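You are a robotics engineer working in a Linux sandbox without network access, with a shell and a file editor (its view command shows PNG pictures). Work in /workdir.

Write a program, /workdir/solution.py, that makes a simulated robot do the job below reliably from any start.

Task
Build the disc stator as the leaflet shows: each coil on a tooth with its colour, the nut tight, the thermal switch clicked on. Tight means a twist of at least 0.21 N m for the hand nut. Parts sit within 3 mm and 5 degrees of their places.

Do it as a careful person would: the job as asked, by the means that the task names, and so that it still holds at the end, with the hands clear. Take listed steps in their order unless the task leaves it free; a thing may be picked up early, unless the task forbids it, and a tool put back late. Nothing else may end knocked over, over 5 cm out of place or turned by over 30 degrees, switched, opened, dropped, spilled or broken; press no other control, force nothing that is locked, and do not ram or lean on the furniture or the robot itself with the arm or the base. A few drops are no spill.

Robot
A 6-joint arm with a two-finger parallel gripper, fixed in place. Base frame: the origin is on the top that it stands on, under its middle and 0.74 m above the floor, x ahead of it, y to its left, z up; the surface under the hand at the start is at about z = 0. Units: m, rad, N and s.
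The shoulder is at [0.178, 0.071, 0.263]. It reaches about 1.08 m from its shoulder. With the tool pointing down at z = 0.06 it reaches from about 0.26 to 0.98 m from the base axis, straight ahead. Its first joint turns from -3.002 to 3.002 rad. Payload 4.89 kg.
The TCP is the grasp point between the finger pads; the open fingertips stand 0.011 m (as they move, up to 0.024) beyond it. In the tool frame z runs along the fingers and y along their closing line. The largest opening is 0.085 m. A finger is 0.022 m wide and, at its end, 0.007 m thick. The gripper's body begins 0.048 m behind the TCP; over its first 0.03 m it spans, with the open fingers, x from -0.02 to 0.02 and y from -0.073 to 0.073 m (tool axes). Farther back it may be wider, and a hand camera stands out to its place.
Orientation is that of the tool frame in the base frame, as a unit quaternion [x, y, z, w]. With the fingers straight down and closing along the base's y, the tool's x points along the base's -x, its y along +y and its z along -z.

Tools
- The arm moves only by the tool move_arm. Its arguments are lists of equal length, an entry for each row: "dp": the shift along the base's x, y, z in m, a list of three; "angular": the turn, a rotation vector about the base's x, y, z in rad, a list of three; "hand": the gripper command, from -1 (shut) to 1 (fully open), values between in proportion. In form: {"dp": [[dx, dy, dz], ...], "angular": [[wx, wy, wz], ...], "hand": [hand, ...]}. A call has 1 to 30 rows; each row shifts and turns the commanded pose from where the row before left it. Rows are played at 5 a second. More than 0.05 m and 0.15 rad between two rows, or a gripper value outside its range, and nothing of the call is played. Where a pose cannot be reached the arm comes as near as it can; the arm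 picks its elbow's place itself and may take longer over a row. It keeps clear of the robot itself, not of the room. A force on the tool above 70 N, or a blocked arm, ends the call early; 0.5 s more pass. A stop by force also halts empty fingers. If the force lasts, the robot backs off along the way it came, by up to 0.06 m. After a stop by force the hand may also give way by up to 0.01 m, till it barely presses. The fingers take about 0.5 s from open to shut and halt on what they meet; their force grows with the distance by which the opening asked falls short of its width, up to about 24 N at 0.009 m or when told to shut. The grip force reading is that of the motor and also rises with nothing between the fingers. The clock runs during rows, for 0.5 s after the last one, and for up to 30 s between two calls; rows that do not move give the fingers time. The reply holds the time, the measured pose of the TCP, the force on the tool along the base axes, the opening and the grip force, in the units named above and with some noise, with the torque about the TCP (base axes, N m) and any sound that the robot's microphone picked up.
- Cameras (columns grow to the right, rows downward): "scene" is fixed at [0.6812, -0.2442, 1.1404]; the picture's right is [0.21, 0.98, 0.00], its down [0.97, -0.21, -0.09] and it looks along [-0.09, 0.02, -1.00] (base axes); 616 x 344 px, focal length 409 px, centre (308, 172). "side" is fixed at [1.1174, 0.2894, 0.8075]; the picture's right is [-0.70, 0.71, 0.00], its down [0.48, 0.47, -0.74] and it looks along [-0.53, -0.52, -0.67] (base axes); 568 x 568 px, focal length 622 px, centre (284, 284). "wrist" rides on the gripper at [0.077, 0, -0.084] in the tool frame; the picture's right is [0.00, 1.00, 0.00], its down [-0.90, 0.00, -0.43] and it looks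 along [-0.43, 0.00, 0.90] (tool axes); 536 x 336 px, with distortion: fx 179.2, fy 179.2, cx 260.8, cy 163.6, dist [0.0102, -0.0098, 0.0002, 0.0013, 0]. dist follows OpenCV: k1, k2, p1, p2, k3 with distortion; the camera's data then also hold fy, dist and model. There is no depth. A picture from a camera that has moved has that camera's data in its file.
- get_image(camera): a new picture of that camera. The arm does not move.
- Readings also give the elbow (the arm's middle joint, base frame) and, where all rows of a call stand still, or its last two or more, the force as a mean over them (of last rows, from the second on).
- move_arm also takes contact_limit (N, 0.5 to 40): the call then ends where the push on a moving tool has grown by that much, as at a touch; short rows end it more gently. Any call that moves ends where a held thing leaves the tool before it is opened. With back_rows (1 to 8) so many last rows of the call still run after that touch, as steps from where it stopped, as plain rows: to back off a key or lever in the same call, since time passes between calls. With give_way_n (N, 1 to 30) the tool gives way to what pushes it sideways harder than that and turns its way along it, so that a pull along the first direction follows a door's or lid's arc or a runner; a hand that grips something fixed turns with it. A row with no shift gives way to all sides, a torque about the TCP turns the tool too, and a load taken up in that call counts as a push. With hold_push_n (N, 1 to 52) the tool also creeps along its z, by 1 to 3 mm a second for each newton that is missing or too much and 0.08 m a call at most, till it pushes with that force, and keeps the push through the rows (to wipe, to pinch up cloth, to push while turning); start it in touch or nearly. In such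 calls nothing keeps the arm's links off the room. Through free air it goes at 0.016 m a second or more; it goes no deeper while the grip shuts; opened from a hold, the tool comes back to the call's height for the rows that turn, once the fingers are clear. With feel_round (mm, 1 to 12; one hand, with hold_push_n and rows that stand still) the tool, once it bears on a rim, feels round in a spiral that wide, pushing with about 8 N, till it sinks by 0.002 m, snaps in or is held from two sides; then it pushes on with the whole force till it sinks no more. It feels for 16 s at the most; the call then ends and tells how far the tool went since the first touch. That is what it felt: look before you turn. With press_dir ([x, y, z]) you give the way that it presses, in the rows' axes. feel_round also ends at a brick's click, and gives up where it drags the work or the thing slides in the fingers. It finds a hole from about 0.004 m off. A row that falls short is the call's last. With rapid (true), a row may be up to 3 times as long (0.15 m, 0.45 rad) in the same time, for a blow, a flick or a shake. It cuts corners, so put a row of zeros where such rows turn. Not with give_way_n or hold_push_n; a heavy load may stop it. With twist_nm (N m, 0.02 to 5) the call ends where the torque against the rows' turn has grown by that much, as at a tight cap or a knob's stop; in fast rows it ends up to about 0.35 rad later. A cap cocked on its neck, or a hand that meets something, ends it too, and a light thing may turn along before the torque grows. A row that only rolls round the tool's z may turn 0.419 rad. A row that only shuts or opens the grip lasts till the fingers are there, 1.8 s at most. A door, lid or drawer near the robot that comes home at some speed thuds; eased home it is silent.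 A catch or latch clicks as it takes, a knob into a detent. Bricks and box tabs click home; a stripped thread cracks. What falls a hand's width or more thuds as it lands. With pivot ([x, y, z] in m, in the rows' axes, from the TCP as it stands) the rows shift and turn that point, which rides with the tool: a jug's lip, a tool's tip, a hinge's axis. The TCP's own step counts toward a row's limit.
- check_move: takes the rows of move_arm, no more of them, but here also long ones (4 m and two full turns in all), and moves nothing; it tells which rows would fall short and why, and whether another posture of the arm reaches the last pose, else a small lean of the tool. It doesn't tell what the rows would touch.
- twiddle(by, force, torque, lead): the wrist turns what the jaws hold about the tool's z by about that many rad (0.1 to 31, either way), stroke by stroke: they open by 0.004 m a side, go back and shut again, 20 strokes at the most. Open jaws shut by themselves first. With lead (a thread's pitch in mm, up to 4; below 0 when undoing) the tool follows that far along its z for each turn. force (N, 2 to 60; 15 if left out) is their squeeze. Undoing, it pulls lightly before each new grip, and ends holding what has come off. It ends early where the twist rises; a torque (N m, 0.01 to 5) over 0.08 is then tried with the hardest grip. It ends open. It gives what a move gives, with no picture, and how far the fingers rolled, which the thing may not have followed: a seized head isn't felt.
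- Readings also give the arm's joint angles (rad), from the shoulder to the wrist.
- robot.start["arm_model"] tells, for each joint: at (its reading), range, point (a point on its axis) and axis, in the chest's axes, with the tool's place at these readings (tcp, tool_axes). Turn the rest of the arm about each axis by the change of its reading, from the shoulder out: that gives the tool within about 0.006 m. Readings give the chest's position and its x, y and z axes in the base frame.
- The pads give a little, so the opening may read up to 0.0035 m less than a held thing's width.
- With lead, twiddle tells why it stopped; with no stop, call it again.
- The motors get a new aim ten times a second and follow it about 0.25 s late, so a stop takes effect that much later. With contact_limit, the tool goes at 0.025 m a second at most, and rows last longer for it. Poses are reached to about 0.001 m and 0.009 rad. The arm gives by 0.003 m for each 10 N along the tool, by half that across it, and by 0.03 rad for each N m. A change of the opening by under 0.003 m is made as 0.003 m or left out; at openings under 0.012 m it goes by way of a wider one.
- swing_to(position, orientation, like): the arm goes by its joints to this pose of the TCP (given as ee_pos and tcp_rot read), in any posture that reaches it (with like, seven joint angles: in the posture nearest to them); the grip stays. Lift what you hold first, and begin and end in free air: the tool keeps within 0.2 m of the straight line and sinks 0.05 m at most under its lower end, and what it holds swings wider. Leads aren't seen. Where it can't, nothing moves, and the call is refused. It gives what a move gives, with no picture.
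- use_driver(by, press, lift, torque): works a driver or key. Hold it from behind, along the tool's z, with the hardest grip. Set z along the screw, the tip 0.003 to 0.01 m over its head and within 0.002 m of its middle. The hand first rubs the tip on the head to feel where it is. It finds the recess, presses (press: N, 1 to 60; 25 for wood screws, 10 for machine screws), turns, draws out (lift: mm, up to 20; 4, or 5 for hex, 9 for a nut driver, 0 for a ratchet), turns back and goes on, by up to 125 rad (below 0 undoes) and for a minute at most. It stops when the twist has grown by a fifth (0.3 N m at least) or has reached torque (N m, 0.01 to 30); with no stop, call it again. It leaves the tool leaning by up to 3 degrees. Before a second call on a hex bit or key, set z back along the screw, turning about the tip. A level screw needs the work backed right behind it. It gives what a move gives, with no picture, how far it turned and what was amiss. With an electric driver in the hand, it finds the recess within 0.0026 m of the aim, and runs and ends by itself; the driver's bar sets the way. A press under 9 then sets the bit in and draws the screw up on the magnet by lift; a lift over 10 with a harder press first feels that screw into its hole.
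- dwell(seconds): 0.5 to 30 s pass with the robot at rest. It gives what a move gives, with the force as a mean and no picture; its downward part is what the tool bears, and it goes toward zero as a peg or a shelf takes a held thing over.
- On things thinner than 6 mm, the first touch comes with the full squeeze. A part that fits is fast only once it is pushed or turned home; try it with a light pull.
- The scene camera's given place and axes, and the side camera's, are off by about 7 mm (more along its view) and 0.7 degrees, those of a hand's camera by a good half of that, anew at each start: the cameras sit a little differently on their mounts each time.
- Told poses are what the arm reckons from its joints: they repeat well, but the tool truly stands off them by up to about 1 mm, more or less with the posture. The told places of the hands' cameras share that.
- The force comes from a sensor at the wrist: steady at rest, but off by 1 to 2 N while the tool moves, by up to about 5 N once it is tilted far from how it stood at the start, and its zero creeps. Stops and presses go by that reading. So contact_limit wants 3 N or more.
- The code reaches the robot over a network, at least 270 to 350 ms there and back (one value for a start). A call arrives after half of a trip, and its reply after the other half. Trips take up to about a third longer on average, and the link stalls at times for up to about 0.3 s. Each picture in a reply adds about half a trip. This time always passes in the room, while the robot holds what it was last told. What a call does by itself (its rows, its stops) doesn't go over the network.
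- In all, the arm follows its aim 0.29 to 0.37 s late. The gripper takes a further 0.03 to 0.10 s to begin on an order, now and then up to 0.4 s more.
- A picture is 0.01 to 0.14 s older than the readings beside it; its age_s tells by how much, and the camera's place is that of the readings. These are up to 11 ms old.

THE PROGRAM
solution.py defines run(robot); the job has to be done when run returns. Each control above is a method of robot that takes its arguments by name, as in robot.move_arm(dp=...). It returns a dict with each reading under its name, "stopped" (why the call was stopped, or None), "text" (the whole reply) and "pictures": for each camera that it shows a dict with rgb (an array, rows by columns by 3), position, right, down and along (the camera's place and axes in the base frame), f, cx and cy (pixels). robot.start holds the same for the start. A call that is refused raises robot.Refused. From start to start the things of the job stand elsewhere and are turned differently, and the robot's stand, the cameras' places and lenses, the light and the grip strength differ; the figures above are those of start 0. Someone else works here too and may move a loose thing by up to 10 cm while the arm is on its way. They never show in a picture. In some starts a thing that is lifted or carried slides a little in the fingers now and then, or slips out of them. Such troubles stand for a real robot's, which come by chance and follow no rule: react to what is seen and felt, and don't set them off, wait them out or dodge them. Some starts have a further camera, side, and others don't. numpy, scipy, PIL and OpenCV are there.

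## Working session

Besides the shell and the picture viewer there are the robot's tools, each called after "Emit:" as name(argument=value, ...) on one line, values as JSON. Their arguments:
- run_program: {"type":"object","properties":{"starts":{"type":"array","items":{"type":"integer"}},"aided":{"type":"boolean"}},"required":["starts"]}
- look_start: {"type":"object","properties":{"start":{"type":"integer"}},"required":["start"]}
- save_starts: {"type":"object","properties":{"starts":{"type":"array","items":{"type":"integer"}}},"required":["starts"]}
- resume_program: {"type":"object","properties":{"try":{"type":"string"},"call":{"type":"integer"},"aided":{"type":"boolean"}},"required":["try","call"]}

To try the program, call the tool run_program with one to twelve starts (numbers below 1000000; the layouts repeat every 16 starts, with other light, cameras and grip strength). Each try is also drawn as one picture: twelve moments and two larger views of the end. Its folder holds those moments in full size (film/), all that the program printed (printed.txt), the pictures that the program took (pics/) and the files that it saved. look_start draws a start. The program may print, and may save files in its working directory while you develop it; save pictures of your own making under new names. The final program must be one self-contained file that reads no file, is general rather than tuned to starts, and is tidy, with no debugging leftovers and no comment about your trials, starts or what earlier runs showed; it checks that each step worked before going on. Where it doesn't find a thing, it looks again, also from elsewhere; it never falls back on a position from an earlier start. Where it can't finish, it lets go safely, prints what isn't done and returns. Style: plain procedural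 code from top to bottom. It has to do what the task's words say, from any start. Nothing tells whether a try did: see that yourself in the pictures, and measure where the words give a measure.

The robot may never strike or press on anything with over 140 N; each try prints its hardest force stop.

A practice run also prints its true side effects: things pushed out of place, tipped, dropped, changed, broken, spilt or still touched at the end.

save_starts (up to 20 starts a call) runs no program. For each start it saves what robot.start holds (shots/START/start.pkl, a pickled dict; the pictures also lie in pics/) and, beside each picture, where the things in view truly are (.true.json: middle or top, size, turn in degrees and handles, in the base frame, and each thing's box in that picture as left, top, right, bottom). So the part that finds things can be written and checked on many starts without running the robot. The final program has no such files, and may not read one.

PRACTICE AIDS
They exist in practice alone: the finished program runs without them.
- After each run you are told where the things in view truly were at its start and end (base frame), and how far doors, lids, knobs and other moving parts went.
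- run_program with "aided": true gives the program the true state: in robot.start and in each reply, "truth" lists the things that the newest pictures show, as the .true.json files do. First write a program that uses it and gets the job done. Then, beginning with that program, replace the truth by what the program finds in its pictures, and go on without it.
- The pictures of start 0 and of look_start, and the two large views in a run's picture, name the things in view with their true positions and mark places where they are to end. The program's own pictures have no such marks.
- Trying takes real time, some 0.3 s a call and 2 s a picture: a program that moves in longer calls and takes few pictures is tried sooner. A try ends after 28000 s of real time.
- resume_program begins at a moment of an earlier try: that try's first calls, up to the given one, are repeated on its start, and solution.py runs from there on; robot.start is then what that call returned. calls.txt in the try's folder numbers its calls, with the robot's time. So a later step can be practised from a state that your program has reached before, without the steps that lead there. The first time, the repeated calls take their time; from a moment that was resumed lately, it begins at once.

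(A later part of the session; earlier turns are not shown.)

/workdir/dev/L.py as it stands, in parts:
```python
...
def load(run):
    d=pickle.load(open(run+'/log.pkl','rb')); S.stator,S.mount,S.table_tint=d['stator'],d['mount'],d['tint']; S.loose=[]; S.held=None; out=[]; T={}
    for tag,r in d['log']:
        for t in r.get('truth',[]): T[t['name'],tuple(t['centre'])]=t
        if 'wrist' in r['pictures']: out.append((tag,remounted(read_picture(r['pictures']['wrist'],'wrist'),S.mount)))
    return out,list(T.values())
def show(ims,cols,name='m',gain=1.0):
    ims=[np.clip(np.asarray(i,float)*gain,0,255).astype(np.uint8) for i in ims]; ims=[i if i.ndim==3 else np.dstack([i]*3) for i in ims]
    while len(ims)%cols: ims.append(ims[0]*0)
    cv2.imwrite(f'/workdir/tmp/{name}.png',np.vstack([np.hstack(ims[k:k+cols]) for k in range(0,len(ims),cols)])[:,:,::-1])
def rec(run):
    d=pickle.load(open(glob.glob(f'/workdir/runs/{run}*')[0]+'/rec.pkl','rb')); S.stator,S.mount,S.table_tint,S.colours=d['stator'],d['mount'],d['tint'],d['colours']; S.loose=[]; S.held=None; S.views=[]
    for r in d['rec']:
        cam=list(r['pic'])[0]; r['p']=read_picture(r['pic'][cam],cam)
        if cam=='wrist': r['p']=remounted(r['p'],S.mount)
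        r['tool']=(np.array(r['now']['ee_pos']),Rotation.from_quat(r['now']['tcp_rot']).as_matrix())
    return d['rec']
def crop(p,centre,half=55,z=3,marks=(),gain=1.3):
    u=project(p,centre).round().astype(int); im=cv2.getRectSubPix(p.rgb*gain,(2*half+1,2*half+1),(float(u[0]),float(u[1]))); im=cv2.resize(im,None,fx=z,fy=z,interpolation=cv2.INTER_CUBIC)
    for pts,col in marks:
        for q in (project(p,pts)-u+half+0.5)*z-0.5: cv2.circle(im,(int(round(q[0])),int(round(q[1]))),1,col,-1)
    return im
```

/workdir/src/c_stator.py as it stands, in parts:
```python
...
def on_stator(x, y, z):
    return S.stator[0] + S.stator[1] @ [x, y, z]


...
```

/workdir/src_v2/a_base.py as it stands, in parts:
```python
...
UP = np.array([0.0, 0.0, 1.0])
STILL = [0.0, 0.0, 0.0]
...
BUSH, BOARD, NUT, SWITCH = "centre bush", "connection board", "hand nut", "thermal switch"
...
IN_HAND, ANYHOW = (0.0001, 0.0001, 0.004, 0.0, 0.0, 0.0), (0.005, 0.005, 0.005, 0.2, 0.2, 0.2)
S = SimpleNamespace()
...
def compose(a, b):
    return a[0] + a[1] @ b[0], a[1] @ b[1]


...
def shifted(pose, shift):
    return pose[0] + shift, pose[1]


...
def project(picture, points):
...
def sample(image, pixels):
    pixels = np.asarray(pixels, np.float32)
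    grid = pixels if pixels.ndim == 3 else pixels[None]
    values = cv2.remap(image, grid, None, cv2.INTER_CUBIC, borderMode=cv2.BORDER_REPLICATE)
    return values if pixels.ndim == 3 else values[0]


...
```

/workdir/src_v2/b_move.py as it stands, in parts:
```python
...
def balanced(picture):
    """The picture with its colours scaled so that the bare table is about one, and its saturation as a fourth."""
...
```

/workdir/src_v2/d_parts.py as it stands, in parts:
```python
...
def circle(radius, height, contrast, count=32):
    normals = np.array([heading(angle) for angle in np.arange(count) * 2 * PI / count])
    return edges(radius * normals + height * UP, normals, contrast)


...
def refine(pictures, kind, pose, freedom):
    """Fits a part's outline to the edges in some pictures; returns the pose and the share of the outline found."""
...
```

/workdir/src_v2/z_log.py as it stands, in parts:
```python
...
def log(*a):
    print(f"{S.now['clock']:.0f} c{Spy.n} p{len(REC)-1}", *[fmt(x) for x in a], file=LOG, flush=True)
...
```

```bash
cd /workdir && cat src/c_stator.py src/d_parts.py src/z_log.py src/z_x.py dev/L.py dev/sum.sh dev/ed.py
```

```text
# ---------------------------------------------------------------- the stator

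def on_stator(x, y, z):
    return S.stator[0] + S.stator[1] @ [x, y, z]


def dot_places(centre, yaw):
    return np.array([[centre[0], centre[1], TOOTH_TOP] + DOT_RING * heading(yaw + angle) for angle in TOOTH_ANGLES])


def spot_stator(picture):
    """Score and pose of the best ring of nine coloured dots; the holder lies in the gap that faces a plate's edge."""
    step = 0.0025
    points = square(0.9, step) + [0.3, -0.1, TOOTH_TOP]
    pixels = project(picture, points)
    rgb = sample(picture.rgb, pixels)
    colour = rgb / (np.abs(cv2.blur(rgb, (41, 41))) + 4)
    colour = np.linalg.norm(colour - colour.mean(2, keepdims=True), axis=2) * in_view(picture, pixels)
    colour = np.minimum(colour, 0.5)
    patch = square(0.08, step)
    disc = np.float32(np.linalg.norm(patch, axis=2) < 0.08)
    mean, mean_square = (cv2.filter2D(image, -1, disc / disc.sum()) for image in (colour, colour ** 2))
    spread = np.sqrt(np.maximum(mean_square - mean ** 2, 0) + 0.02 ** 2) * np.sqrt(disc.sum())
    rings = []
    for phase in np.arange(10) * 2 * PI / 90:
        gaps = np.linalg.norm(patch[:, :, None, :2] - dot_places(STILL, phase)[:, :2], axis=3).min(2)
        template = np.exp(-(gaps / DOT_RADIUS) ** 4)
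        template = np.float32((template - (template * disc).sum() / disc.sum()) * disc)
        scores = cv2.filter2D(colour, -1, template / np.linalg.norm(template)) / spread
        rings.append((scores.max(), points.reshape(-1, 3)[scores.argmax()] * [1, 1, 0], phase))
    score, centre, phase = max(rings, key=lambda ring: ring[0])

    def plate_contrast(yaw):
        rim = np.vstack([np.linspace([1, -1, 0], [1, 1, 0], 21) @ turn((yaw + k * PI / 2) * UP).T for k in range(4)])
        pixels = [project(picture, centre + PLATE_TOP * UP + (PLATE_HALF + gap) * rim) for gap in (-0.006, 0.007)]
        inside, outside = (sample(picture.rgb, side)[:, 1] for side in pixels)
        return np.sum((outside - inside) / (np.abs(outside + inside) + 8) * in_view(picture, pixels[1]))

    return score, (centre, turn(max(phase + np.arange(9) * 2 * PI / 9, key=plate_contrast) * UP))


def dot_pixel(picture, place):
    """Where the middle of the coloured dot near a place shows in the picture, or None."""
    patch = square(0.011, 0.0005)
    for _ in range(4):
        pixels = project(picture, place + patch)
        colour = np.ptp(sample(picture.rgb, pixels), axis=2)
        low, high = np.percentile(colour, [25, 92])
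        if high - low < 10 or not in_view(picture, pixels).all():
            return None
        weight = np.clip(2 * (colour - low) / (high - low) - 0.5, 0, 1) * (np.linalg.norm(patch, axis=2) < 0.011)
        place = place + np.average(patch.reshape(-1, 3), axis=0, weights=weight.ravel() + 1e-9)
    radius = 0.0005 * np.sqrt(weight.sum() / PI)
    return project(picture, place) if abs(radius - DOT_RADIUS) < 0.0015 else None


def calibrate(pictures):
    """Fits the stator's pose and the wrist camera's mount to the dots; returns the share of dots that agree."""
    guess = np.array([*S.stator[0][:2], bearing(S.stator[1][:, 0]), 0, 0, 0, 0, 0, 0])

    def misses(values):
        shown = np.array([project(remounted(picture, values[3:]), dot_places(values, values[2]))
                          for picture in pictures])
        return np.concatenate([np.nan_to_num(shown - found).ravel(), values[3:] / 0.03])

    for _ in range(3):
        found = np.full((len(pictures), 9, 2), np.nan)
        for view, picture in enumerate(pictures):
            for tooth, place in enumerate(dot_places(guess, guess[2])):
                pixel = dot_pixel(remounted(picture, guess[3:]), place)
                if pixel is not None:
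                    found[view, tooth] = pixel
        guess = least_squares(misses, guess, loss="soft_l1", f_scale=0.5).x
    S.stator, S.mount = (np.array([*guess[:2], 0]), turn(guess[2] * UP)), guess[3:]
    errors = np.linalg.norm(misses(guess)[:-6].reshape(found.shape), axis=2)
    return np.mean((errors < 1) & ~np.isnan(found[..., 0]))


def tints_at(pictures, points):
    """The median tint of each group of points, over the pictures that show them."""
    tints = []
    for picture in pictures:
        pixels = project(picture, points)
        tints.append(np.where(in_view(picture, pixels)[..., None], tint(sample(picture.rgb, pixels)), np.nan))
    return np.nanmedian(np.concatenate(tints, axis=1), axis=1)


def find_stator():
    """Finds the stator, sets the wrist camera right on its dots, and reads the colour of each tooth."""
    for attempt in range(6):
        S.mount = np.zeros(6)
        score, pose = max((spot_stator(take_picture(camera)) for camera in ("scene", "wrist")), key=lambda s: s[0])
        if score < 0.55:
            posture = posture_of((np.array([*here()[0][:2], 0.42]), here()[1]))
            glide(pose_of(posture), pose_of(posture + [0.3 * (attempt + 1) * (-1) ** attempt, 0, 0, 0, 0, 0]))
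            continue
        S.stator = pose
        score, pose = spot_stator(look_at(on_stator(0, 0, TOOTH_TOP), 0.3))
        if score < 0.55:
            continue
        S.stator = pose
        outwards = bearing(pose[0] - SHOULDER)
        pictures = [look_at(on_stator(0, 0, TOOTH_TOP), distance, outwards + yaw, pitch) for distance, yaw, pitch in
                    ((0.26, 1.0, 0.0), (0.17, 1.8, 0.1), (0.2, 2.6, -0.15), (0.16, 3.4, 0.2), (0.24, 4.2, 0.3),
                     (0.18, 5.0, 0.0))]
        if calibrate(pictures) < 0.6:
            continue
        pictures = [remounted(picture, S.mount) for picture in pictures]
        ring = np.array([[on_stator(*0.17 * heading(angle)) for angle in np.linspace(-2, 2, 60)]])
        S.table_tint = tints_at(pictures, ring)[0]
        dots = dot_places(S.stator[0], bearing(S.stator[1][:, 0]))[:, None] + square(0.002, 0.002).reshape(-1, 3)
        S.colours = [max(COILS, key=lambda coil: np.dot(dot, TINTS[coil]) / np.linalg.norm(TINTS[coil]))
                     for dot in tints_at(pictures, dots) - S.table_tint]
        if all(S.colours.count(coil) == 3 for coil in COILS):
            return
    raise Unfinished("the stator was not found")


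# ---------------------------------------------------------------- seeing the parts

def edges(points, normals, contrast, saturation=0.0):
    """Rows of point, normal and the weights of colours and saturation whose sum falls by about one at the edge."""
    return np.hstack([points, normals, np.tile([*contrast, saturation], (len(points), 1))])


def circle(radius, height, contrast, count=32):
    normals = np.array([heading(angle) for angle in np.arange(count) * 2 * PI / count])
    return edges(radius * normals + height * UP, normals, contrast)


def polygon(corners, offset, contrast):
    """The sides of a counter-clockwise polygon round the origin, moved outwards by an offset."""
    sides = []
    for a, b in zip(corners, np.roll(corners, -1, axis=0)):
        normal = np.cross(b - a, UP) / np.linalg.norm(b - a)
        sides.append(edges(np.linspace(a, b, 12)[1:-1] + offset * normal, np.tile(normal, (10, 1)), contrast))
    return np.vstack(sides)


def hull_of(kind):
    """Points round both faces of a part, about its middle."""
    x, y, z = np.array(SIZES[kind]) / 2
    if kind in COILS:
        rim = polygon(COIL_HOLE, COIL_WALL, STILL)[:, :3]
    elif kind == SWITCH:
        rim = np.array([[-x, y, 0], [-x, -y, 0], [x, -y, 0], [x, y, 0]])
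    else:
        rim = circle(x, 0.0, STILL)[:, :3]
    return np.vstack([rim + z * UP, rim - z * UP])


def depth_of(kind, axes):
    """How far a part with these axes reaches below its middle."""
    return -(hull_of(kind) @ axes[2]).min()


def on_side(axes):
    return abs(axes[2, 2]) < 0.5


def turned_over(axes):
    return axes * [1, -1, -1]


def levelled(kind, pose):
    """The pose without the lean that a part has when it rests partly on something else."""
    position, axes = pose
    normal = axes[:, np.argmax(np.abs(axes[2])) if kind == SWITCH else 2]
    if kind != SWITCH and on_side(axes):
        return pose
    lean = np.arccos(min(abs(normal[2]), 1.0))
    return position, turn(np.sign(normal[2]) * np.cross(normal, UP) / np.sinc(lean / PI)) @ axes


def silhouette(kind, axes, sight):
    points = hull_of(kind) @ axes.T
    flat = points[:, :2] - points[:, 2:] * sight[:2] / sight[2]
    order = cv2.convexHull(np.float32(flat * 1000), returnPoints=False).ravel()
    order = np.append(order, order[0])
    steps = np.diff(flat[order], axis=0)
    lengths = np.append(0, np.cumsum(np.linalg.norm(steps, axis=1)))
    marks = (np.arange(48) + 0.5) / 48 * lengths[-1]
    normals = [heading(bearing(steps[k]) - PI / 2) for k in np.searchsorted(lengths, marks) - 1]
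    points = np.column_stack([np.interp(marks, lengths, line) for line in points[order].T])
    return edges(points, normals, (-10, 0, 10)) if kind == BUSH else edges(points, normals, (0, 0, 0), 4.0)


def outline(kind, axes, sight):
    """The edges by which a part is known, about its middle, when it lies with these axes and is seen along sight."""
    top, contrast = SIZES[kind][2] / 2, np.array(CONTRASTS[kind])
    if kind != SWITCH and on_side(axes):
        return silhouette(kind, axes, sight)
    if kind != SWITCH and axes[2, 2] < 0:
        axes = turned_over(axes)
    if kind in COILS:
        hole = COIL_HOLE + top * UP
        rows = np.vstack([polygon(hole, COIL_WALL, contrast), polygon(hole, 0.0, -contrast)])
    elif kind == BOARD:
        rings = [circle(radius, 0.003 - top, contrast * side, 12)
                 for radius, side in ((0.0288, -1), (0.0326, 1), (0.0368, -1), (0.0406, 1))]
        rows = np.vstack([circle(0.0448, 0.003 - top, -contrast - 0.25, 64)] + rings)
    elif kind == SWITCH:
        order = np.roll([0, 1, 2], 2 - np.argmax(np.abs(axes[2])))
        x, y, top = np.array(SIZES[kind])[order] / 2
        axes = axes[:, order] if axes[2, order[2]] > 0 else turned_over(axes[:, order])
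        rows = polygon(np.array([[-x, y, top], [-x, -y, top], [x, -y, top], [x, y, top]]), 0.0, contrast)
        facing = rows[:, 3:6] @ axes.T @ sight < -0.1 * np.linalg.norm(sight)
        rows = np.vstack([rows, rows[facing] * [1, 1, -1, 1, 1, 1, 0.5, 0.5, 0.5, 0.5]])
    else:
        hole = -contrast / 2 - 0.5 if kind == NUT else [-0.8, -0.8, -0.8]
        rows = np.vstack([circle(SIZES[kind][0] / 2 - 0.0005, top, contrast), circle(0.0052, top, hole, 16)])
    return np.hstack([rows[:, :3] @ axes.T, rows[:, 3:6] @ axes.T, rows[:, 6:]])


def table_share(picture, points):
    """The share of some points at which the picture shows bare table."""
    pixels = project(picture, points)
    return np.mean(is_table(sample(picture.tints, pixels)) & in_view(picture, pixels))


def search(picture, kind, pose, half, most=1):
    """Likely poses of a part within a square round a pose, at its height and with any turn about the upright."""
    sight = pose[0] - picture.position
    step = max(0.001, 0.9 * np.linalg.norm(sight) / picture.focal[0])
    reach = int((spread_of(kind) + 0.01) / step) + 3
    level = np.median(outline(kind, pose[1], sight)[:, 2])
    grid = square(half + reach * step, step) + pose[0]
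    plan = cv2.GaussianBlur(sample(picture.layers, project(picture, grid + level * UP)), (0, 0), 0.6)
    yaws = np.arange(30 if kind in COILS else 15 if kind == SWITCH or on_side(pose[1]) else 1) * PI / 15
    scores = []
    for yaw in yaws:
        rows = outline(kind, turn(yaw * UP) @ pose[1], sight)
        flat = rows[:, :2] + (level - rows[:, 2:3]) * sight[:2] / sight[2]
        template = np.zeros((2 * reach + 1, 2 * reach + 1, 4), np.float32)
        for side in (-1, 1):
            x, y = np.rint(flat / step + 1.1 * side * rows[:, 3:5]).clip(-reach, reach).astype(int).T + reach
            np.add.at(template, (y, x), -side * rows[:, 6:] / len(rows))
        scores.append(cv2.matchTemplate(plan, template, cv2.TM_CCORR))
    best, which = np.max(scores, axis=0), np.argmax(scores, axis=0)
    peaks = np.argwhere((best == cv2.dilate(best, np.ones((reach // 2, reach // 2)))) & (best > 0.15))
    peaks = sorted(peaks, key=lambda peak: -best[tuple(peak)])[:most]
    return [(grid[y + reach, x + reach], turn(yaws[which[y, x]] * UP) @ pose[1]) for y, x in peaks]


def refine(pictures, kind, pose, freedom):
    """Fits a part's outline to the edges in some pictures; returns the pose and the share of the outline found."""
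    outlines = [outline(kind, pose[1], pose[0] - picture.position) for picture in pictures]
    sources = np.repeat(np.arange(len(pictures)), [len(rows) for rows in outlines])
    freedom = np.array(freedom) * [1, 1, 1, 1, 1, kind not in ROUND or on_side(pose[1])]
    contrasts, offsets = np.vstack(outlines)[:, None, 6:], np.arange(-16, 17) / 4

    def moved(values):
        return pose[0] + (values * freedom)[:3], turn((values * freedom)[3:])

    def shown(values, outwards=0.0):
        position, rotation = moved(values)
        return np.vstack([project(picture, position + (rows[:, :3] + outwards * rows[:, 3:6]) @ rotation.T)
                          for picture, rows in zip(pictures, outlines)])

    def misses(values):
        return np.append(((shown(values) - found) * normals).sum(1) * strong, 0.3 * values)

    values = np.zeros(6)
    for nearness in (4.0, 2.5, 1.5):
        pixels = shown(values)
        normals = shown(values, 0.0005) - pixels
        normals /= np.linalg.norm(normals, axis=1, keepdims=True) + 1e-9
        lines = pixels[:, None] + offsets[:, None] * normals[:, None]
        profile = np.vstack([sample(picture.layers, lines[sources == k]) for k, picture in enumerate(pictures)])
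        profile = (profile * contrasts).sum(2)
        fall = profile[:, :-8] - profile[:, 8:]
        peak = (fall * np.exp(-0.5 * (offsets[4:-4] / nearness) ** 2)).argmax(1)
        strength = fall[np.arange(len(fall)), peak]
        weight = np.maximum(fall - 0.6 * strength[:, None], 1e-9) * (np.abs(np.arange(25) - peak[:, None]) <= 5)
        found = pixels + normals * ((weight @ offsets[4:-4]) / weight.sum(1))[:, None]
        strong = strength > 0.2
        values = least_squares(misses, values, loss="soft_l1", f_scale=0.4, max_nfev=12).x
    position, rotation = moved(values)
    slack = 0.5 + 0.0003 * pictures[0].focal[0] / np.linalg.norm(position - pictures[0].position)
    there = strong & (np.abs(misses(values)[:-6]) < slack)
    return (position, rotation @ pose[1]), there.sum() / (40 * len(pictures) if kind == SWITCH else len(there))


def face_points(kind, pose):
    """Points on a part's upper face, just inside its outline, or on its waist if it lies on its side."""
    if kind != SWITCH and on_side(pose[1]):
        waist = (hull_of(kind) * [1, 1, 0]) @ pose[1].T
        return pose[0] + waist[waist[:, 2] > 0.5 * waist[:, 2].max()]
    rows = outline(kind, pose[1], -UP)[:64 if kind == BOARD else 32 if kind in ROUND else 40]
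    return pose[0] + rows[:, :3] - 0.003 * rows[:, 3:6]


def has_its_colour(picture, kind, pose):
    seen = np.median(sample(picture.tints, project(picture, face_points(kind, pose))), axis=0)
    return np.linalg.norm(seen - TINTS[kind]) < 0.04 + 0.55 * np.linalg.norm(TINTS[kind])


def resting_poses(kind, place, toppled=False):
    """The ways in which a part lies on the table at a place, as it was laid out or also after toppling."""
    ways = [np.eye(3)]
    if kind == SWITCH or toppled and kind != BOARD:
        rolls = (0, PI, 1.92) if kind in COILS else (0, PI / 2) if kind == SWITCH else (0,)
        ways += [turn([0, PI / 2, 0]) @ turn(roll * UP) for roll in rolls]
    return [(np.array([*place[:2], depth_of(kind, axes)]), axes) for axes in ways]


def loose_part(kind, pose, quality=1.0, sharpness=0.0, is_flat=True):
    return SimpleNamespace(kind=kind, pose=pose, top=pose[0][2] + depth_of(kind, pose[1]), quality=quality,
                           sharpness=sharpness, is_flat=is_flat, is_read=False, is_stuck=False)


def parts_in(picture, kind, place, half):
    """The parts of a kind that the picture shows on the table, within a square round a place; best first."""
    parts = []
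    for rest in resting_poses(kind, place):
        for pose in search(picture, kind, rest, half, most=100):
            ring = pose[0] + circle(spread_of(kind) + 0.012, 0.0, STILL)[:, :3]
            if table_share(picture, ring) > 0.4 and has_its_colour(picture, kind, pose):
                pose, quality = refine([picture], kind, pose, ON_TABLE)
                sharpness = quality / np.sqrt(np.linalg.norm(pose[0] - picture.position))
                if quality > (0.8 if kind == SWITCH else 0.5 if kind == BOARD else 0.6):
                    parts.append(loose_part(kind, pose, quality, sharpness))
    return sorted(parts, key=lambda part: -part.quality)


def fit_anyhow(pictures, kind, place):
    """The pose and quality of a part that may lie raised, aslant or on its side, where the first picture shows it."""
    ray, fits = place - pictures[0].position, []
    for rest, axes in resting_poses(kind, place, toppled=True):
        for lift in np.arange(0, 0.056, 0.007):
            guess = place + ray * (rest[2] + lift - place[2]) / ray[2], axes
            for position, turned in sum((search(picture, kind, guess, 0.015) for picture in pictures), []):
                leans = [STILL] + [0.4 * heading(a) for a in np.arange(6) * PI / 3 if lift and not on_side(axes)]
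                fits += [refine(pictures, kind, (position, turn(lean) @ turned), ANYHOW) for lean in leans]
    for _ in range(3):
        fits = [refine(pictures, kind, pose, ANYHOW) for pose, _ in sorted(fits, key=lambda fit: -fit[1])[:8]]
    return max(fits, key=lambda fit: fit[1], default=(None, 0.0))


import pickle
np.set_printoptions(precision=4, suppress=True, linewidth=200)
LOG = open('log.txt', 'w'); REC = []; TRUTH = {}
def fmt(x):
    if isinstance(x, (float, np.floating)): return f'{x:.4g}'
    if isinstance(x, np.ndarray) and x.ndim == 1: return '[' + ' '.join(f'{v:.4f}'.rstrip('0') if abs(x).max() < 1.2 else f'{v:.2f}' for v in x) + ']'
    if isinstance(x, (list, tuple)): return '(' + ' '.join(fmt(v) for v in x) + ')'
    return str(x).replace('\n', '')
def log(*a):
    print(f"{S.now['clock']:.0f} c{Spy.n} p{len(REC)-1}", *[fmt(x) for x in a], file=LOG, flush=True)
class Spy:
    n = 0
    def __init__(self, r): self.r = r; self.start = r.start; self.Refused = r.Refused
    def __getattr__(self, name):
        def call(**k):
            rep = getattr(self.r, name)(**k); Spy.n += 1
            if name == 'get_image':
                import inspect
                REC.append(dict(pic=rep['pictures'], truth=rep.get('truth'), now={a: b for a, b in S.now.items() if a not in ('pictures', 'truth')}, held=None if S.held is None else dict(vars(S.held)), by=[f.function for f in inspect.stack()[2:6]]))
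            elif name == 'move_arm' and (rep['stopped'] and not any(o in k for o in ('contact_limit', 'twist_nm', 'hold_push_n')) or 'heard' in rep['text'] or 'out of reach' in rep['text']):
                log('!!', rep['stopped'], [l for l in rep['text'].split('\n') if 'heard' in l or 'reach' in l], np.array(rep['ee_pos']))
            elif name == 'check_move' and rep.get('would fall short'): log('short', str(rep['would fall short'])[:150])
            return rep
        return call
real_run = run
def run(robot):
    try:
        real_run(Spy(robot))
    finally:
        pickle.dump(dict(rec=REC, **{a: getattr(S, b, None) for a, b in (('stator', 'stator'), ('mount', 'mount'), ('tint', 'table_tint'), ('colours', 'colours'))}), open('rec.pkl', 'wb'))

import random
DONE = {}
_fetch = fetch
def fetch(kind, seats):
    """dev only: mislays each kind of part on purpose, to exercise the recovery."""
    n = DONE[kind] = DONE.get(kind, 0) + 1
    rng = random.Random(hash((round(S.stator[0][0], 5), len(kind), n)))
    if n > 1 or kind not in KINDS: return _fetch(kind, seats)
    mode = rng.choice(MODES) if kind not in (BOARD, SWITCH) else 'edge'
    if mode == 'side':
        look_for(kind, len(seats))
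        for part in sorted(known(kind), key=lambda p: abs(apart(p.pose[0], SHOULDER) - 0.6)):
            gs = sorted(grasps_on(part, grips_on(part), np.radians([-45, 45]), 0.003), key=lambda g: g.cost + 0.2 * rng.random())
            gs = [g for g in gs[:6] if g.cost < 1.5 and can_grasp(part, g)]
            if gs:
                g = gs[0]; closing = part.pose[1] @ g.pose[1][:, 1]
                pick(part, g, turn(-np.sign(g.pitch) * PI / 2 * closing) @ part.pose[1])
                real = globals()['ways_to_shift']; globals()['ways_to_shift'] = lambda p: [(0,)]
                try: put_down()
                finally: globals()['ways_to_shift'] = real
                break
    else:
        pose = _fetch(kind, seats)
        a = rng.uniform(-2.2, 2.2); r = rng.uniform(0.075, 0.135) / (max(abs(np.cos(a)), abs(np.sin(a))) ** 0.7)
        spot = on_stator(r * np.cos(a), r * np.sin(a), (0.058 if kind != SWITCH and kind != NUT else 0.064) + SIZES[kind][2] / 2)
        travel(tool_for((spot, pose[1])))
        let_go(S.held.width + GRIP_PLAY); S.last_seen = spot * [1, 1, 0]
    t = [(t['centre'], t['tilt']) for c in ('side', 'scene') for t in S.robot.r.get_image(camera=c).get('truth', []) if t['name'] == kind and apart(t['centre'], S.last_seen) < 0.12]
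    log('INJECT', kind, mode, S.last_seen, t[:len(t) // 2 + 1])
    raise Setback('injected')
KINDS = list(SIZES); MODES = ('side', 'edge')
import sys,pickle,time,glob; sys.path.insert(0,'../src')
def build(*names):
    src=''.join(open(f'/workdir/src/{n}.py').read() for n in names); g={'__name__':'sol'}; exec(compile(src,'sol','exec'),g); return g
G=build(*[f.split('/')[-1][:-3] for f in sorted(glob.glob('/workdir/src/[a-h]_*.py'))]); globals().update({k:v for k,v in G.items() if k!='__name__'})
np.set_printoptions(precision=3,suppress=True,linewidth=160)
RUNS=sorted(glob.glob('/workdir/runs/01[23]_*'))
S.wrist=1
def load(run):
    d=pickle.load(open(run+'/log.pkl','rb')); S.stator,S.mount,S.table_tint=d['stator'],d['mount'],d['tint']; S.loose=[]; S.held=None; out=[]; T={}
    for tag,r in d['log']:
        for t in r.get('truth',[]): T[t['name'],tuple(t['centre'])]=t
        if 'wrist' in r['pictures']: out.append((tag,remounted(read_picture(r['pictures']['wrist'],'wrist'),S.mount)))
    return out,list(T.values())
def show(ims,cols,name='m',gain=1.0):
    ims=[np.clip(np.asarray(i,float)*gain,0,255).astype(np.uint8) for i in ims]; ims=[i if i.ndim==3 else np.dstack([i]*3) for i in ims]
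    while len(ims)%cols: ims.append(ims[0]*0)
    cv2.imwrite(f'/workdir/tmp/{name}.png',np.vstack([np.hstack(ims[k:k+cols]) for k in range(0,len(ims),cols)])[:,:,::-1])
def rec(run):
    d=pickle.load(open(glob.glob(f'/workdir/runs/{run}*')[0]+'/rec.pkl','rb')); S.stator,S.mount,S.table_tint,S.colours=d['stator'],d['mount'],d['tint'],d['colours']; S.loose=[]; S.held=None; S.views=[]
    for r in d['rec']:
        cam=list(r['pic'])[0]; r['p']=read_picture(r['pic'][cam],cam)
        if cam=='wrist': r['p']=remounted(r['p'],S.mount)
        r['tool']=(np.array(r['now']['ee_pos']),Rotation.from_quat(r['now']['tcp_rot']).as_matrix())
    return d['rec']
def crop(p,centre,half=55,z=3,marks=(),gain=1.3):
    u=project(p,centre).round().astype(int); im=cv2.getRectSubPix(p.rgb*gain,(2*half+1,2*half+1),(float(u[0]),float(u[1]))); im=cv2.resize(im,None,fx=z,fy=z,interpolation=cv2.INTER_CUBIC)
    for pts,col in marks:
        for q in (project(p,pts)-u+half+0.5)*z-0.5: cv2.circle(im,(int(round(q[0])),int(round(q[1]))),1,col,-1)
    return im
#!/bin/bash
for d in /workdir/runs/$1*; do echo "== $(basename $d)"; grep -E "$2" $d/log.txt | cut -c1-${3:-200}; done
def sub(f, a, b):
    f='/workdir/src/'+f+'.py'; s=open(f).read(); assert s.count(a)==1,(f,a,s.count(a)); open(f,'w').write(s.replace(a,b))
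def cut(f, a, b, new):
    f='/workdir/src/'+f+'.py'; s=open(f).read(); i=s.index(a); j=s.index(b,i) if b else len(s); open(f,'w').write(s[:i]+new+s[j:])
```

```bash
cd /workdir && grep -n -E 'nut|twiddle|SETBACK|!!' runs/038_start99/log.txt | cut -c1-220 | head -30; echo; grep -n -E 'twiddle|lower hand|held hand' runs/038_start89/log.txt | cut -c1-260; echo; grep -h -E 'twiddle' runs/038_start9[0-3]/log.txt | cut -c1-220
```

```text
65:317 c187 p38 !! stopped in row 2: the held thing left the tool; the commanded pose is now the measured one () [0.717 -0.3375 0.0892]
66:319 c187 p38 SETBACK the blue coil slipped out of the fingers
80:374 c222 p44 !! stopped in row 8: the held thing left the tool; the commanded pose is now the measured one () [0.3889 -0.1786 0.1092]
81:376 c222 p44 SETBACK the blue coil slipped out of the fingers
119:553 c335 p64 seated hand nut [-1.21 1.39 0.00] 0.2083 False
120:553 c335 p64 seated hand nut [-0.2462 0.5893 0.] 0.2083 False
121:553 c335 p64 seated hand nut [-0.14 -1.24 0.00] 0.2292 False
122:558 c340 p65 follow hand nut [0.4465 -0.4269 0.008] [-0.0009 0.0007 0.] 0 0.8958
123:567 c345 p65 grip hand nut 0.0315 [-0.0005 -0.0002 0.0002]
124:567 c346 p65 !! stopped in row 2: the held thing left the tool; the commanded pose is now the measured one () [0.446 -0.4263 0.0859]
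125:568 c346 p65 SETBACK the hand nut slipped out of the fingers
126:571 c349 p66 seated hand nut [-1.84 1.55 0.00] 0.25 False
127:571 c349 p66 seated hand nut [-1.59 0.03 0.00] 0.25 False
128:571 c349 p66 seated hand nut [-0.5327 -0.8319 0.] 0.2083 False
130:584 c357 p68 follow hand nut [0.4208 -0.4517 0.008] [-0.0008 -0.0003 0.] 0 0.75
131:591 c360 p68 grip hand nut 0.0315 [-0.0001 -0.0002 0.0008]
132:594 c363 p69 held hand nut [-0.35 -0.42 -2.68] 0.5417
133:598 c365 p69 lower hand nut [0.74 -0.60 9.22] (-0.3 0 0.3)
134:607 c371 p70 seated hand nut [-4.57 0.84 0.00] 0.6667 True
135:607 c371 p70 seated hand nut [-5.34 0.60 0.00] 0.6875 True
136:607 c371 p70 seated hand nut [-6.04 0.22 0.00] 0.625 True
148:704 c405 p81 hint hand nut [0.4471 -0.28 0.0299] 0.5 True
149:704 c405 p81 hint hand nut [0.5509 -0.3624 0.0745] 0.5 True
150:704 c405 p81 hint hand nut [0.5691 -0.3371 0.0453] 0.4583 True
153:727 c411 p83 hint hand nut [0.4288 -0.3243 0.0675] 0.4792 False
154:753 c420 p86 examine hand nut [0.4288 -0.3243 0.0675] ([0.4546 -0.307 0.0377] [-0.1982 -0.0437 0.9792]) 0.4219 (True True True True)
156:769 c423 p87 hint hand nut [0.4492 -0.3394 0.0671] 0.5625 True
159:792 c429 p89 hint hand nut [0.5812 -0.3249 0.0595] 0.4583 True
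161:803 c432 p90 hint hand nut [0.5369 -0.4243 0.0314] 0.7292 False
162:803 c432 p90 hint hand nut [0.5787 -0.3491 0.0385] 0.7083 False

111:588 c340 p67 held hand nut [0.0088 -0.0399 -0.2416] 0.75
112:591 c341 p67 lower hand nut [-0.07 -0.03 9.30] (1.4 0.1 1)
114:662 c351 p68 twiddle 0.3 None 13 () (0.03 0.06 0) [0.54 -0.54 -2.97]
115:717 c353 p68 twiddle 0.3 None 13 () (-0.06 0.02 0) [0.44 -0.64 -2.97]
116:793 c355 p68 twiddle 0.3 None 13 () (0.02 0.02 -0.01) [0.44 -1.14 -2.57]
117:808 c357 p68 twiddle 0.3 the twist at the wrist rose to the torque asked for 0 () (-0.03 0.07 -0.01) [0.1386 -0.3443 0.0314]

806 c400 p87 twiddle 0.3 None 13 () (-0.03 0.03 0.03) [0.05 -0.94 -2.17]
860 c402 p87 twiddle 0.3 None 13 () (-0.04 -0.02 0.01) [-0.15 0.16 -3.17]
908 c404 p87 twiddle 0.3 the twist at the wrist rose to the torque asked for 8.936 () (-0.01 0.02 0) [0.15 -0.44 -2.57]
823 c397 p77 twiddle 0.3 None 13 () (0.15 0.03 -0.01) [-0.15 -0.05 -3.87]
880 c399 p77 twiddle 0.3 None 13 () (0.16 0.04 -0.01) [-0.25 0.65 -3.57]
932 c402 p77 twiddle 0.3 the twist at the wrist rose to the torque asked for 8.988 () (0.09 0.12 0) [-0.05 0.25 -2.47]
587 c318 p61 twiddle 0.3 None 13 () (-0.06 0.06 -0.01) [0.25 0.91 -2.07]
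641 c320 p61 twiddle 0.3 None 13 () (-0.03 0.01 -0.02) [0.15 0.81 -3.17]
693 c323 p61 twiddle 0.3 the twist at the wrist rose to the torque asked for 9.39 () (-0.04 0.05 -0.02) [0.35 0.41 -2.47]
1132 c519 p101 twiddle 0.3 None 13 () (0.03 -0.02 0.01) [0.66 0.53 -3.67]
1190 c522 p101 twiddle 0.3 None 13 () (0.08 0.06 0.03) [0.46 -0.17 -2.47]
1241 c525 p101 twiddle 0.3 the twist at the wrist rose to the torque asked for 8.919 () (-0.01 0.08 0) [0.66 -0.27 -2.97]
```

```bash
cd /workdir && ls runs/038_start89 runs/038_start99 && cat runs/038_start89/printed.txt | tail -20; sed -n 345,362p runs/038_start89/calls.txt | cut -c1-260; sed -n 360,373p runs/038_start99/calls.txt | cut -c1-260
```

```text
runs/038_start89:
calls.txt
film
film.png
log.txt
pics
printed.txt
rec.pkl
solution.py

runs/038_start99:
calls.txt
film
film.png
log.txt
pics
printed.txt
rec.pkl
solution.py
The stator is built.
345 598.1 s check_move
346 599.8 s move_arm
347 600.1 s get_image
348 601.5 s move_arm
349 608.3 s move_arm
350 609.4 s move_arm
351 662.1 s twiddle
352 663.6 s move_arm
353 717.0 s twiddle
354 718.7 s move_arm
355 793.1 s twiddle
356 795.0 s move_arm
357 807.5 s twiddle
358 808.7 s move_arm
359 810.1 s move_arm
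360 810.4 s check_move
361 812.6 s move_arm
362 812.9 s get_image
360 590.6 s move_arm
361 591.9 s move_arm
362 594.3 s move_arm
363 594.6 s get_image
364 596.0 s move_arm
365 598.3 s move_arm
366 602.2 s move_arm
367 604.0 s move_arm
368 605.4 s move_arm
369 605.7 s check_move
370 607.4 s move_arm
371 607.8 s get_image
372 608.3 s check_move
373 610.7 s move_arm
```

```bash
cd /workdir/dev && python3 -c "
from L import *
R=rec('038_start99')
c=on_stator(0,0,0.07)
ims=[crop(R[66]['p'],np.array([0.43,-0.44,0.008]),60,3),crop(R[67]['p'],np.array([0.4208,-0.4517,0.008]),60,3),crop(R[68]['p'],np.array([0.4208,-0.4517,0.008]),60,3),crop(R[69]['p'],R[69]['tool'][0],60,3)]+[crop(R[i]['p'],c,60,3) for i in (70,71,86,87)]
show(ims,4)
print(S.stator[0])
"
```

```text
[ 0.52  -0.285  0.   ]
```

View /workdir/tmp/m.png

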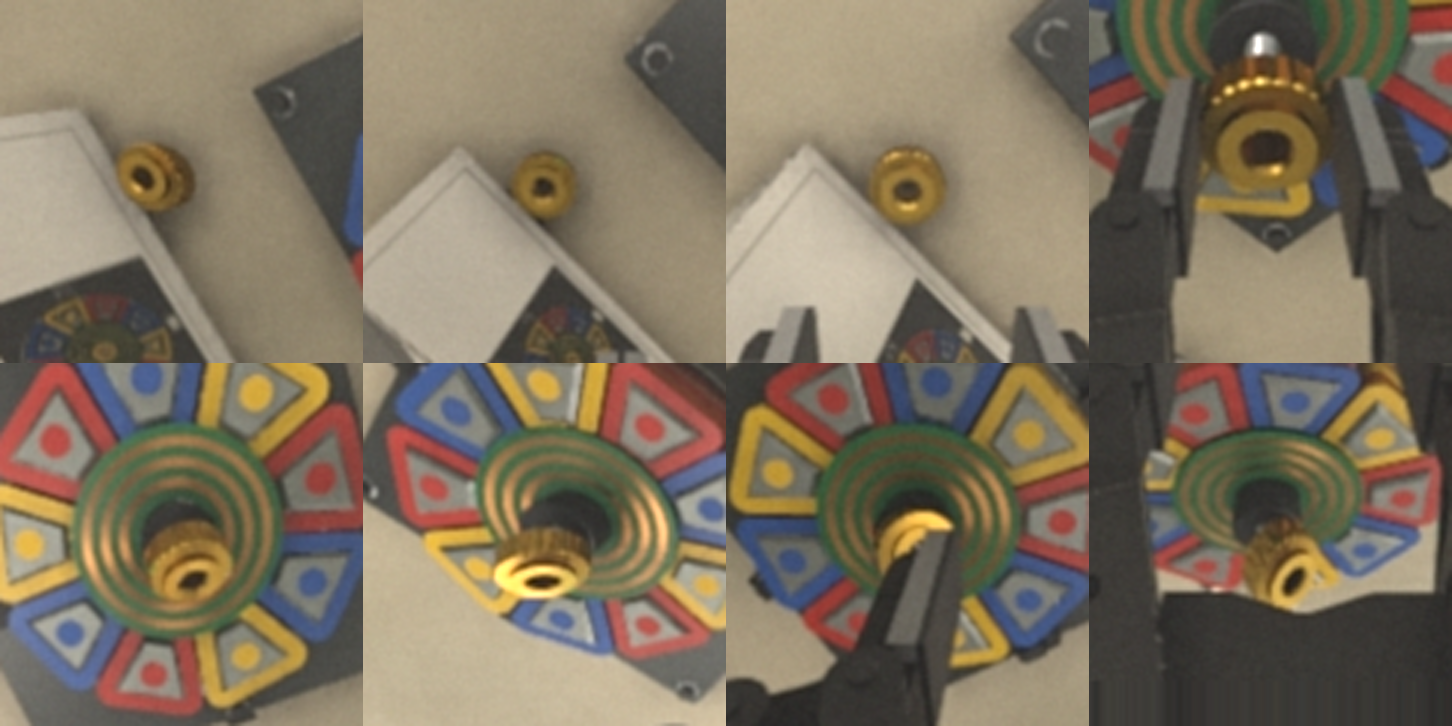

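```bash
cd /workdir/dev && cat > nut_gather.py <<'E'
from L import *
import os
out=[]
for d in sorted(glob.glob('/workdir/runs/0[23]*')):
    if not os.path.exists(d+'/rec.pkl'): continue
    try: R=rec(os.path.basename(d))
    except Exception as e: continue
    lg=open(d+'/log.txt').read().split('\n')
    for i,r in enumerate(R):
        if r['held'] and r['held']['kind']==NUT and 'measure_slide' in r['by'] and 'bring_over' in r['by']:
            low=[l for l in lg if f' p{i} ' in l and ('lower' in l or 'SETBACK' in l)]
            out.append(dict(run=os.path.basename(d),i=i,p=r['p'],tool=r['tool'],held=r['held'],tint=S.table_tint,low=low))
pickle.dump(out,open('nuts.pkl','wb'))
print(len(out))
for k,o in enumerate(out):
    if any('SETBACK' in l for l in o['low']) or o['run']=='038_start99': print(k,o['run'],o['i'],[l[:90] for l in o['low']])
E
python3 nut_gather.py
```

```text
46
45 038_start99 69 ['598 c365 p69 lower hand nut [0.74 -0.60 9.22] (-0.3 0 0.3)']
```

```bash
cd /workdir && ls runs | cut -c1-3 | uniq -c | tr '\n' ' '; echo; ls runs/03*/rec.pkl | wc -l; grep -l 'upside' runs/*/log.txt runs/*/printed.txt; grep -h 'lower hand' runs/03[3-6]*/log.txt | cut -c1-100; df -h . | tail -1
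```

```text
      1 002       1 003       1 004       1 005       1 007       1 008       1 009       1 010       2 011       1 012       8 013       1 014       1 015       1 016       1 017       2 018       4 019       6 020       1 022       1 023       1 024       1 025       1 026       1 027       1 028       1 029       1 030       1 031       6 032      12 033       4 034       8 035       8 036      12 037      12 038 
62
639 c384 p69 lower hand nut [0.00 0.58 9.40] (0.2 -0.2 0.7)
538 c323 p65 lower hand nut [-0.41 0.36 9.00] (0.4 0.2 0.9)
470 c299 p58 lower hand nut [0.03 0.20 9.30] (0.4 -0.7 -0.2)
710 c406 p84 lower hand nut [-0.34 0.11 9.60] (-0.1 -0.9 0.6)
543 c332 p67 lower hand nut [-0.10 0.28 9.20] (0.6 -0.3 0.4)
549 c339 p61 lower hand nut [-0.19 0.39 9.60] (0.4 -0.5 0.8)
586 c339 p64 lower hand nut [-0.51 0.44 9.30] (-0.2 1.2 1.1)
512 c324 p62 lower hand nut [-0.35 0.07 9.40] (-1.3 -0.3 1)
570 c343 p64 lower hand nut [-0.49 -0.00 9.50] (-0.6 -0.5 0.2)
584 c354 p66 lower hand nut [0.23 0.15 9.40] (0.2 -0.1 1.7)
642 c379 p72 lower hand nut [0.21 0.15 9.30] (-0.3 -0.8 0.7)
1571 c767 p161 lower hand nut [0.31 -0.76 11.90] (0.1 -0.8 -0.1)
1333 c650 p128 lower hand nut [0.05 -0.07 12.00] (0.2 0.1 0.7)
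1415 c756 p142 lower hand nut [-0.23 0.05 9.10] (0.1 0.8 2.1)
1360 c638 p134 lower hand nut [0.20 -0.22 10.80] (0.8 -0.3 0.6)
1692 c743 p145 lower hand nut [-0.5744 0.1709 0.5] (0.4 -0.2 -0.1)
1986 c828 p181 lower hand nut [0.04 0.17 9.40] (0.7 -0.8 -0.1)
1703 c736 p153 lower hand nut [-0.19 0.71 9.30] (0.7 -0.4 1.1)
1818 c757 p161 lower hand nut [0.11 -0.12 9.30] (-1.3 0.4 0.9)
1336 c641 p129 lower hand nut [-0.42 0.33 9.40] (0.3 0.2 1.4)
1431 c617 p128 lower hand nut [-0.48 0.07 9.30] (0.9 -0.5 0.3)
2521 c989 p222 lower hand nut [-0.61 -0.05 9.20] (0.9 0 1.8)
/dev/vda        252G  8.7G   73G  11% /
```

```bash
cd /workdir/dev && python3 -c "
from L import *
N=pickle.load(open('nuts.pkl','rb'))
ims=[]
for k,o in enumerate(N):
    im=crop(o['p'],compose(o['tool'],o['held']['pose'])[0],32,3).copy(); cv2.putText(im,str(k),(3,16),0,0.6,(255,255,255),2); ims.append(im)
    print(k,o['run'],[l.split('lower hand nut')[-1][:22] for l in o['low']][:1],end='; ')
show(ims,8)
"
```

```text
0 033_start56 [' [0.00 0.58 9.40] (0.2']; 1 033_start57 [' [-0.41 0.36 9.00] (0.']; 2 033_start58 [' [0.03 0.20 9.30] (0.4']; 3 033_start59 [' [-0.34 0.11 9.60] (-0']; 4 033_start60 [' [-0.10 0.28 9.20] (0.']; 5 033_start63 [' [-0.19 0.39 9.60] (0.']; 6 033_start64 [' [-0.51 0.44 9.30] (-0']; 7 033_start65 [' [-0.35 0.07 9.40] (-1']; 8 033_start66 [' [-0.49 -0.00 9.50] (-']; 9 033_start67 [' [0.23 0.15 9.40] (0.2']; 10 033_start68 [' [0.21 0.15 9.30] (-0.']; 11 035_start58 [' [0.31 -0.76 11.90] (0']; 12 035_start63 [' [0.05 -0.07 12.00] (0']; 13 035_start72 [' [-0.23 0.05 9.10] (0.']; 14 035_start73 [' [0.20 -0.22 10.80] (0']; 15 035_start74 [' [-0.5744 0.1709 0.5] ']; 16 036_start58 [' [0.04 0.17 9.40] (0.7']; 17 036_start63 [' [-0.19 0.71 9.30] (0.']; 18 036_start65 [' [0.11 -0.12 9.30] (-1'];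 19 036_start72 [' [-0.42 0.33 9.40] (0.']; 20 036_start74 [' [-0.48 0.07 9.30] (0.']; 21 036_start75 [' [-0.61 -0.05 9.20] (0']; 22 037_start77 [' [0.25 -0.02 9.70] (0.']; 23 037_start78 [' [-0.49 0.12 9.10] (0.']; 24 037_start79 [' [0.08 -0.20 9.50] (0 ']; 25 037_start80 [' [-0.19 -0.20 9.30] (-']; 26 037_start81 [' [-0.26 -0.04 9.00] (-']; 27 037_start82 [' [-0.10 0.32 9.70] (0.']; 28 037_start83 [' [-0.19 0.26 9.10] (0.']; 29 037_start84 [' [0.16 0.16 9.40] (0.3']; 30 037_start85 [' [-0.21 -0.20 9.40] (-']; 31 037_start86 [' [0.19 0.19 9.40] (-0.']; 32 037_start87 [' [0.34 0.34 9.60] (0.4']; 33 037_start88 [' [-0.54 0.44 9.40] (-0']; 34 038_start78 [' [-0.11 -0.32 9.10] (0']; 35 038_start89 [' [-0.07 -0.03 9.30] (1']; 36 038_start90 [' [-0.27 0.49 9.50] (-0']; 37 038_start91 [' [-0.07 0.23 9.50] (0.']; 38 038_start92 [' [0.03 0.74 9.30] (0 0']; 39 038_start93 [' [0.64 0.24 9.30] (-0.']; 40 038_start94 [' [-0.77 0.49 9.00] (0.']; 41 038_start95 [' [-0.33 -0.10 9.10] (1']; 42 038_start96 [' [-0.13 0.31 9.40] (0.']; 43 038_start97 [' [-0.57 0.21 9.60] (-0']; 44 038_start98 [' [-0.67 0.43 9.30] (-0']; 45 038_start99 [' [0.74 -0.60 9.22] (-0']; 
```

View /workdir/tmp/m.png

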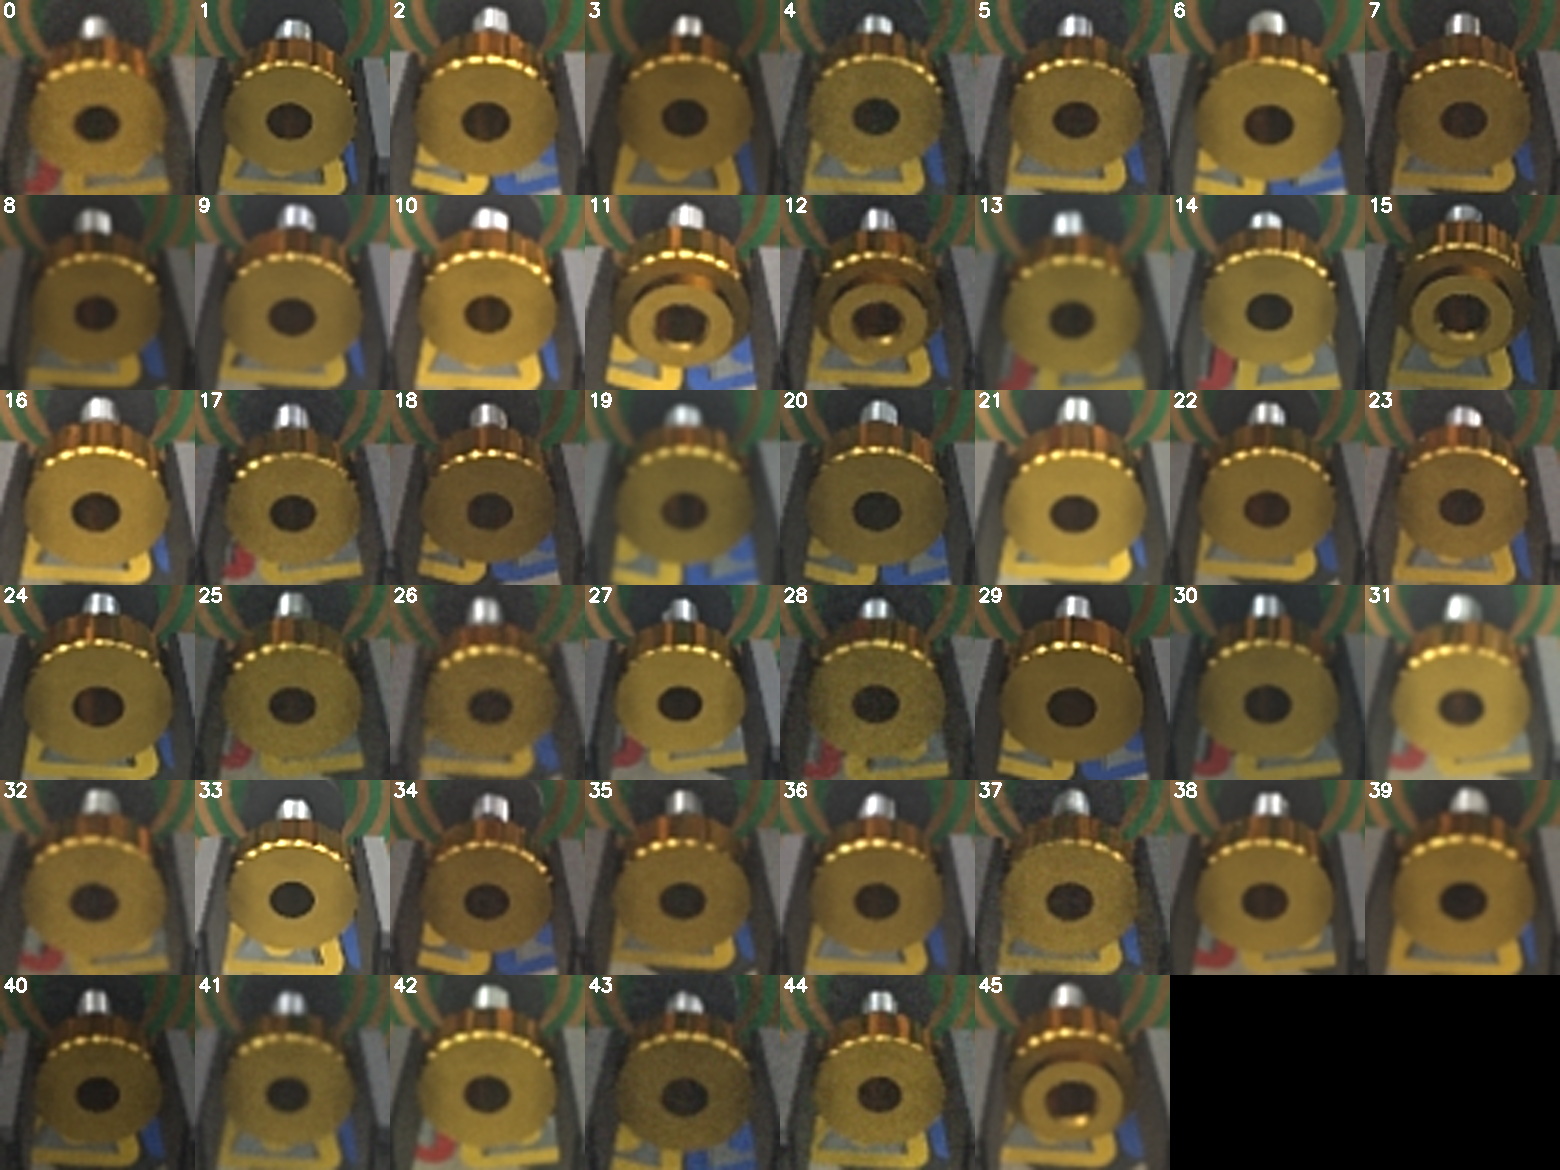

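```bash
cd /workdir/dev && python3 -c "
from L import *
N=pickle.load(open('nuts.pkl','rb'))
res=[]
for k,o in enumerate(N):
    S.table_tint=o['tint']; p=balanced(o['p']); e=compose(o['tool'],o['held']['pose'])
    seen,q=max((refine([p],NUT,shifted(e,-s*UP),IN_HAND) for s in (0,0.004,0.008,0.012)),key=lambda f:f[1])
    row=[]
    for pose in (e,seen):
        pts=np.vstack([circle(r,0.008,STILL)[:,:3] for r in (0.008,0.0095,0.011,0.0125)])+pose[0]
        g=sample(p.rgb,project(p,pts))[:,1]
        lo,hi=np.percentile(g,[8,70]); row.append(1-lo/hi)
    res.append((k,round(q,2),round((seen[0]-e[0])[2]*1000,1),*np.round(row,2)))
for r in res: print(*r,end=' | ')
"
```

```text
0 0.75 1.4 0.12 0.15 | 1 0.73 1.1 0.13 0.13 | 2 0.77 -0.2 0.13 0.12 | 3 0.73 0.5 0.14 0.14 | 4 0.71 -0.2 0.12 0.12 | 5 0.79 -0.2 0.14 0.13 | 6 0.77 0.7 0.12 0.12 | 7 0.79 -0.3 0.1 0.1 | 8 0.77 0.3 0.12 0.11 | 9 0.77 0.1 0.12 0.12 | 10 0.79 0.2 0.13 0.13 | 11 0.42 -1.4 0.46 0.5 | 12 0.4 -1.1 0.46 0.48 | 13 0.79 1.6 0.11 0.12 | 14 0.73 -0.8 0.15 0.13 | 15 0.46 -1.1 0.45 0.45 | 16 0.73 0.1 0.11 0.11 | 17 0.9 0.4 0.15 0.16 | 18 0.79 0.4 0.12 0.13 | 19 0.77 0.6 0.12 0.13 | 20 0.73 0.4 0.11 0.11 | 21 0.69 1.0 0.12 0.12 | 22 0.75 -0.5 0.11 0.11 | 23 0.69 0.3 0.13 0.13 | 24 0.77 -0.4 0.15 0.13 | 25 0.79 -0.5 0.13 0.13 | 26 0.79 0.4 0.12 0.12 | 27 0.83 -0.8 0.14 0.14 | 28 0.77 0.4 0.15 0.16 | 29 0.77 0.1 0.11 0.12 | 30 0.75 0.1 0.13 0.13 | 31 0.75 0.2 0.11 0.12 | 32 0.79 0.1 0.11 0.14 | 33 0.73 0.7 0.13 0.13 | 34 0.73 1.3 0.13 0.12 | 35 0.75 -0.2 0.1 0.1 | 36 0.77 0.6 0.13 0.13 | 37 0.81 -0.2 0.14 0.13 | 38 0.77 0.0 0.12 0.13 | 39 0.73 0.2 0.12 0.12 | 40 0.73 0.7 0.12 0.13 | 41 0.75 1.2 0.12 0.13 | 42 0.77 0.2 0.14 0.14 | 43 0.69 1.1 0.16 0.15 | 44 0.81 0.6 0.13 0.12 | 45 0.54 -2.7 0.45 0.45 | 
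```

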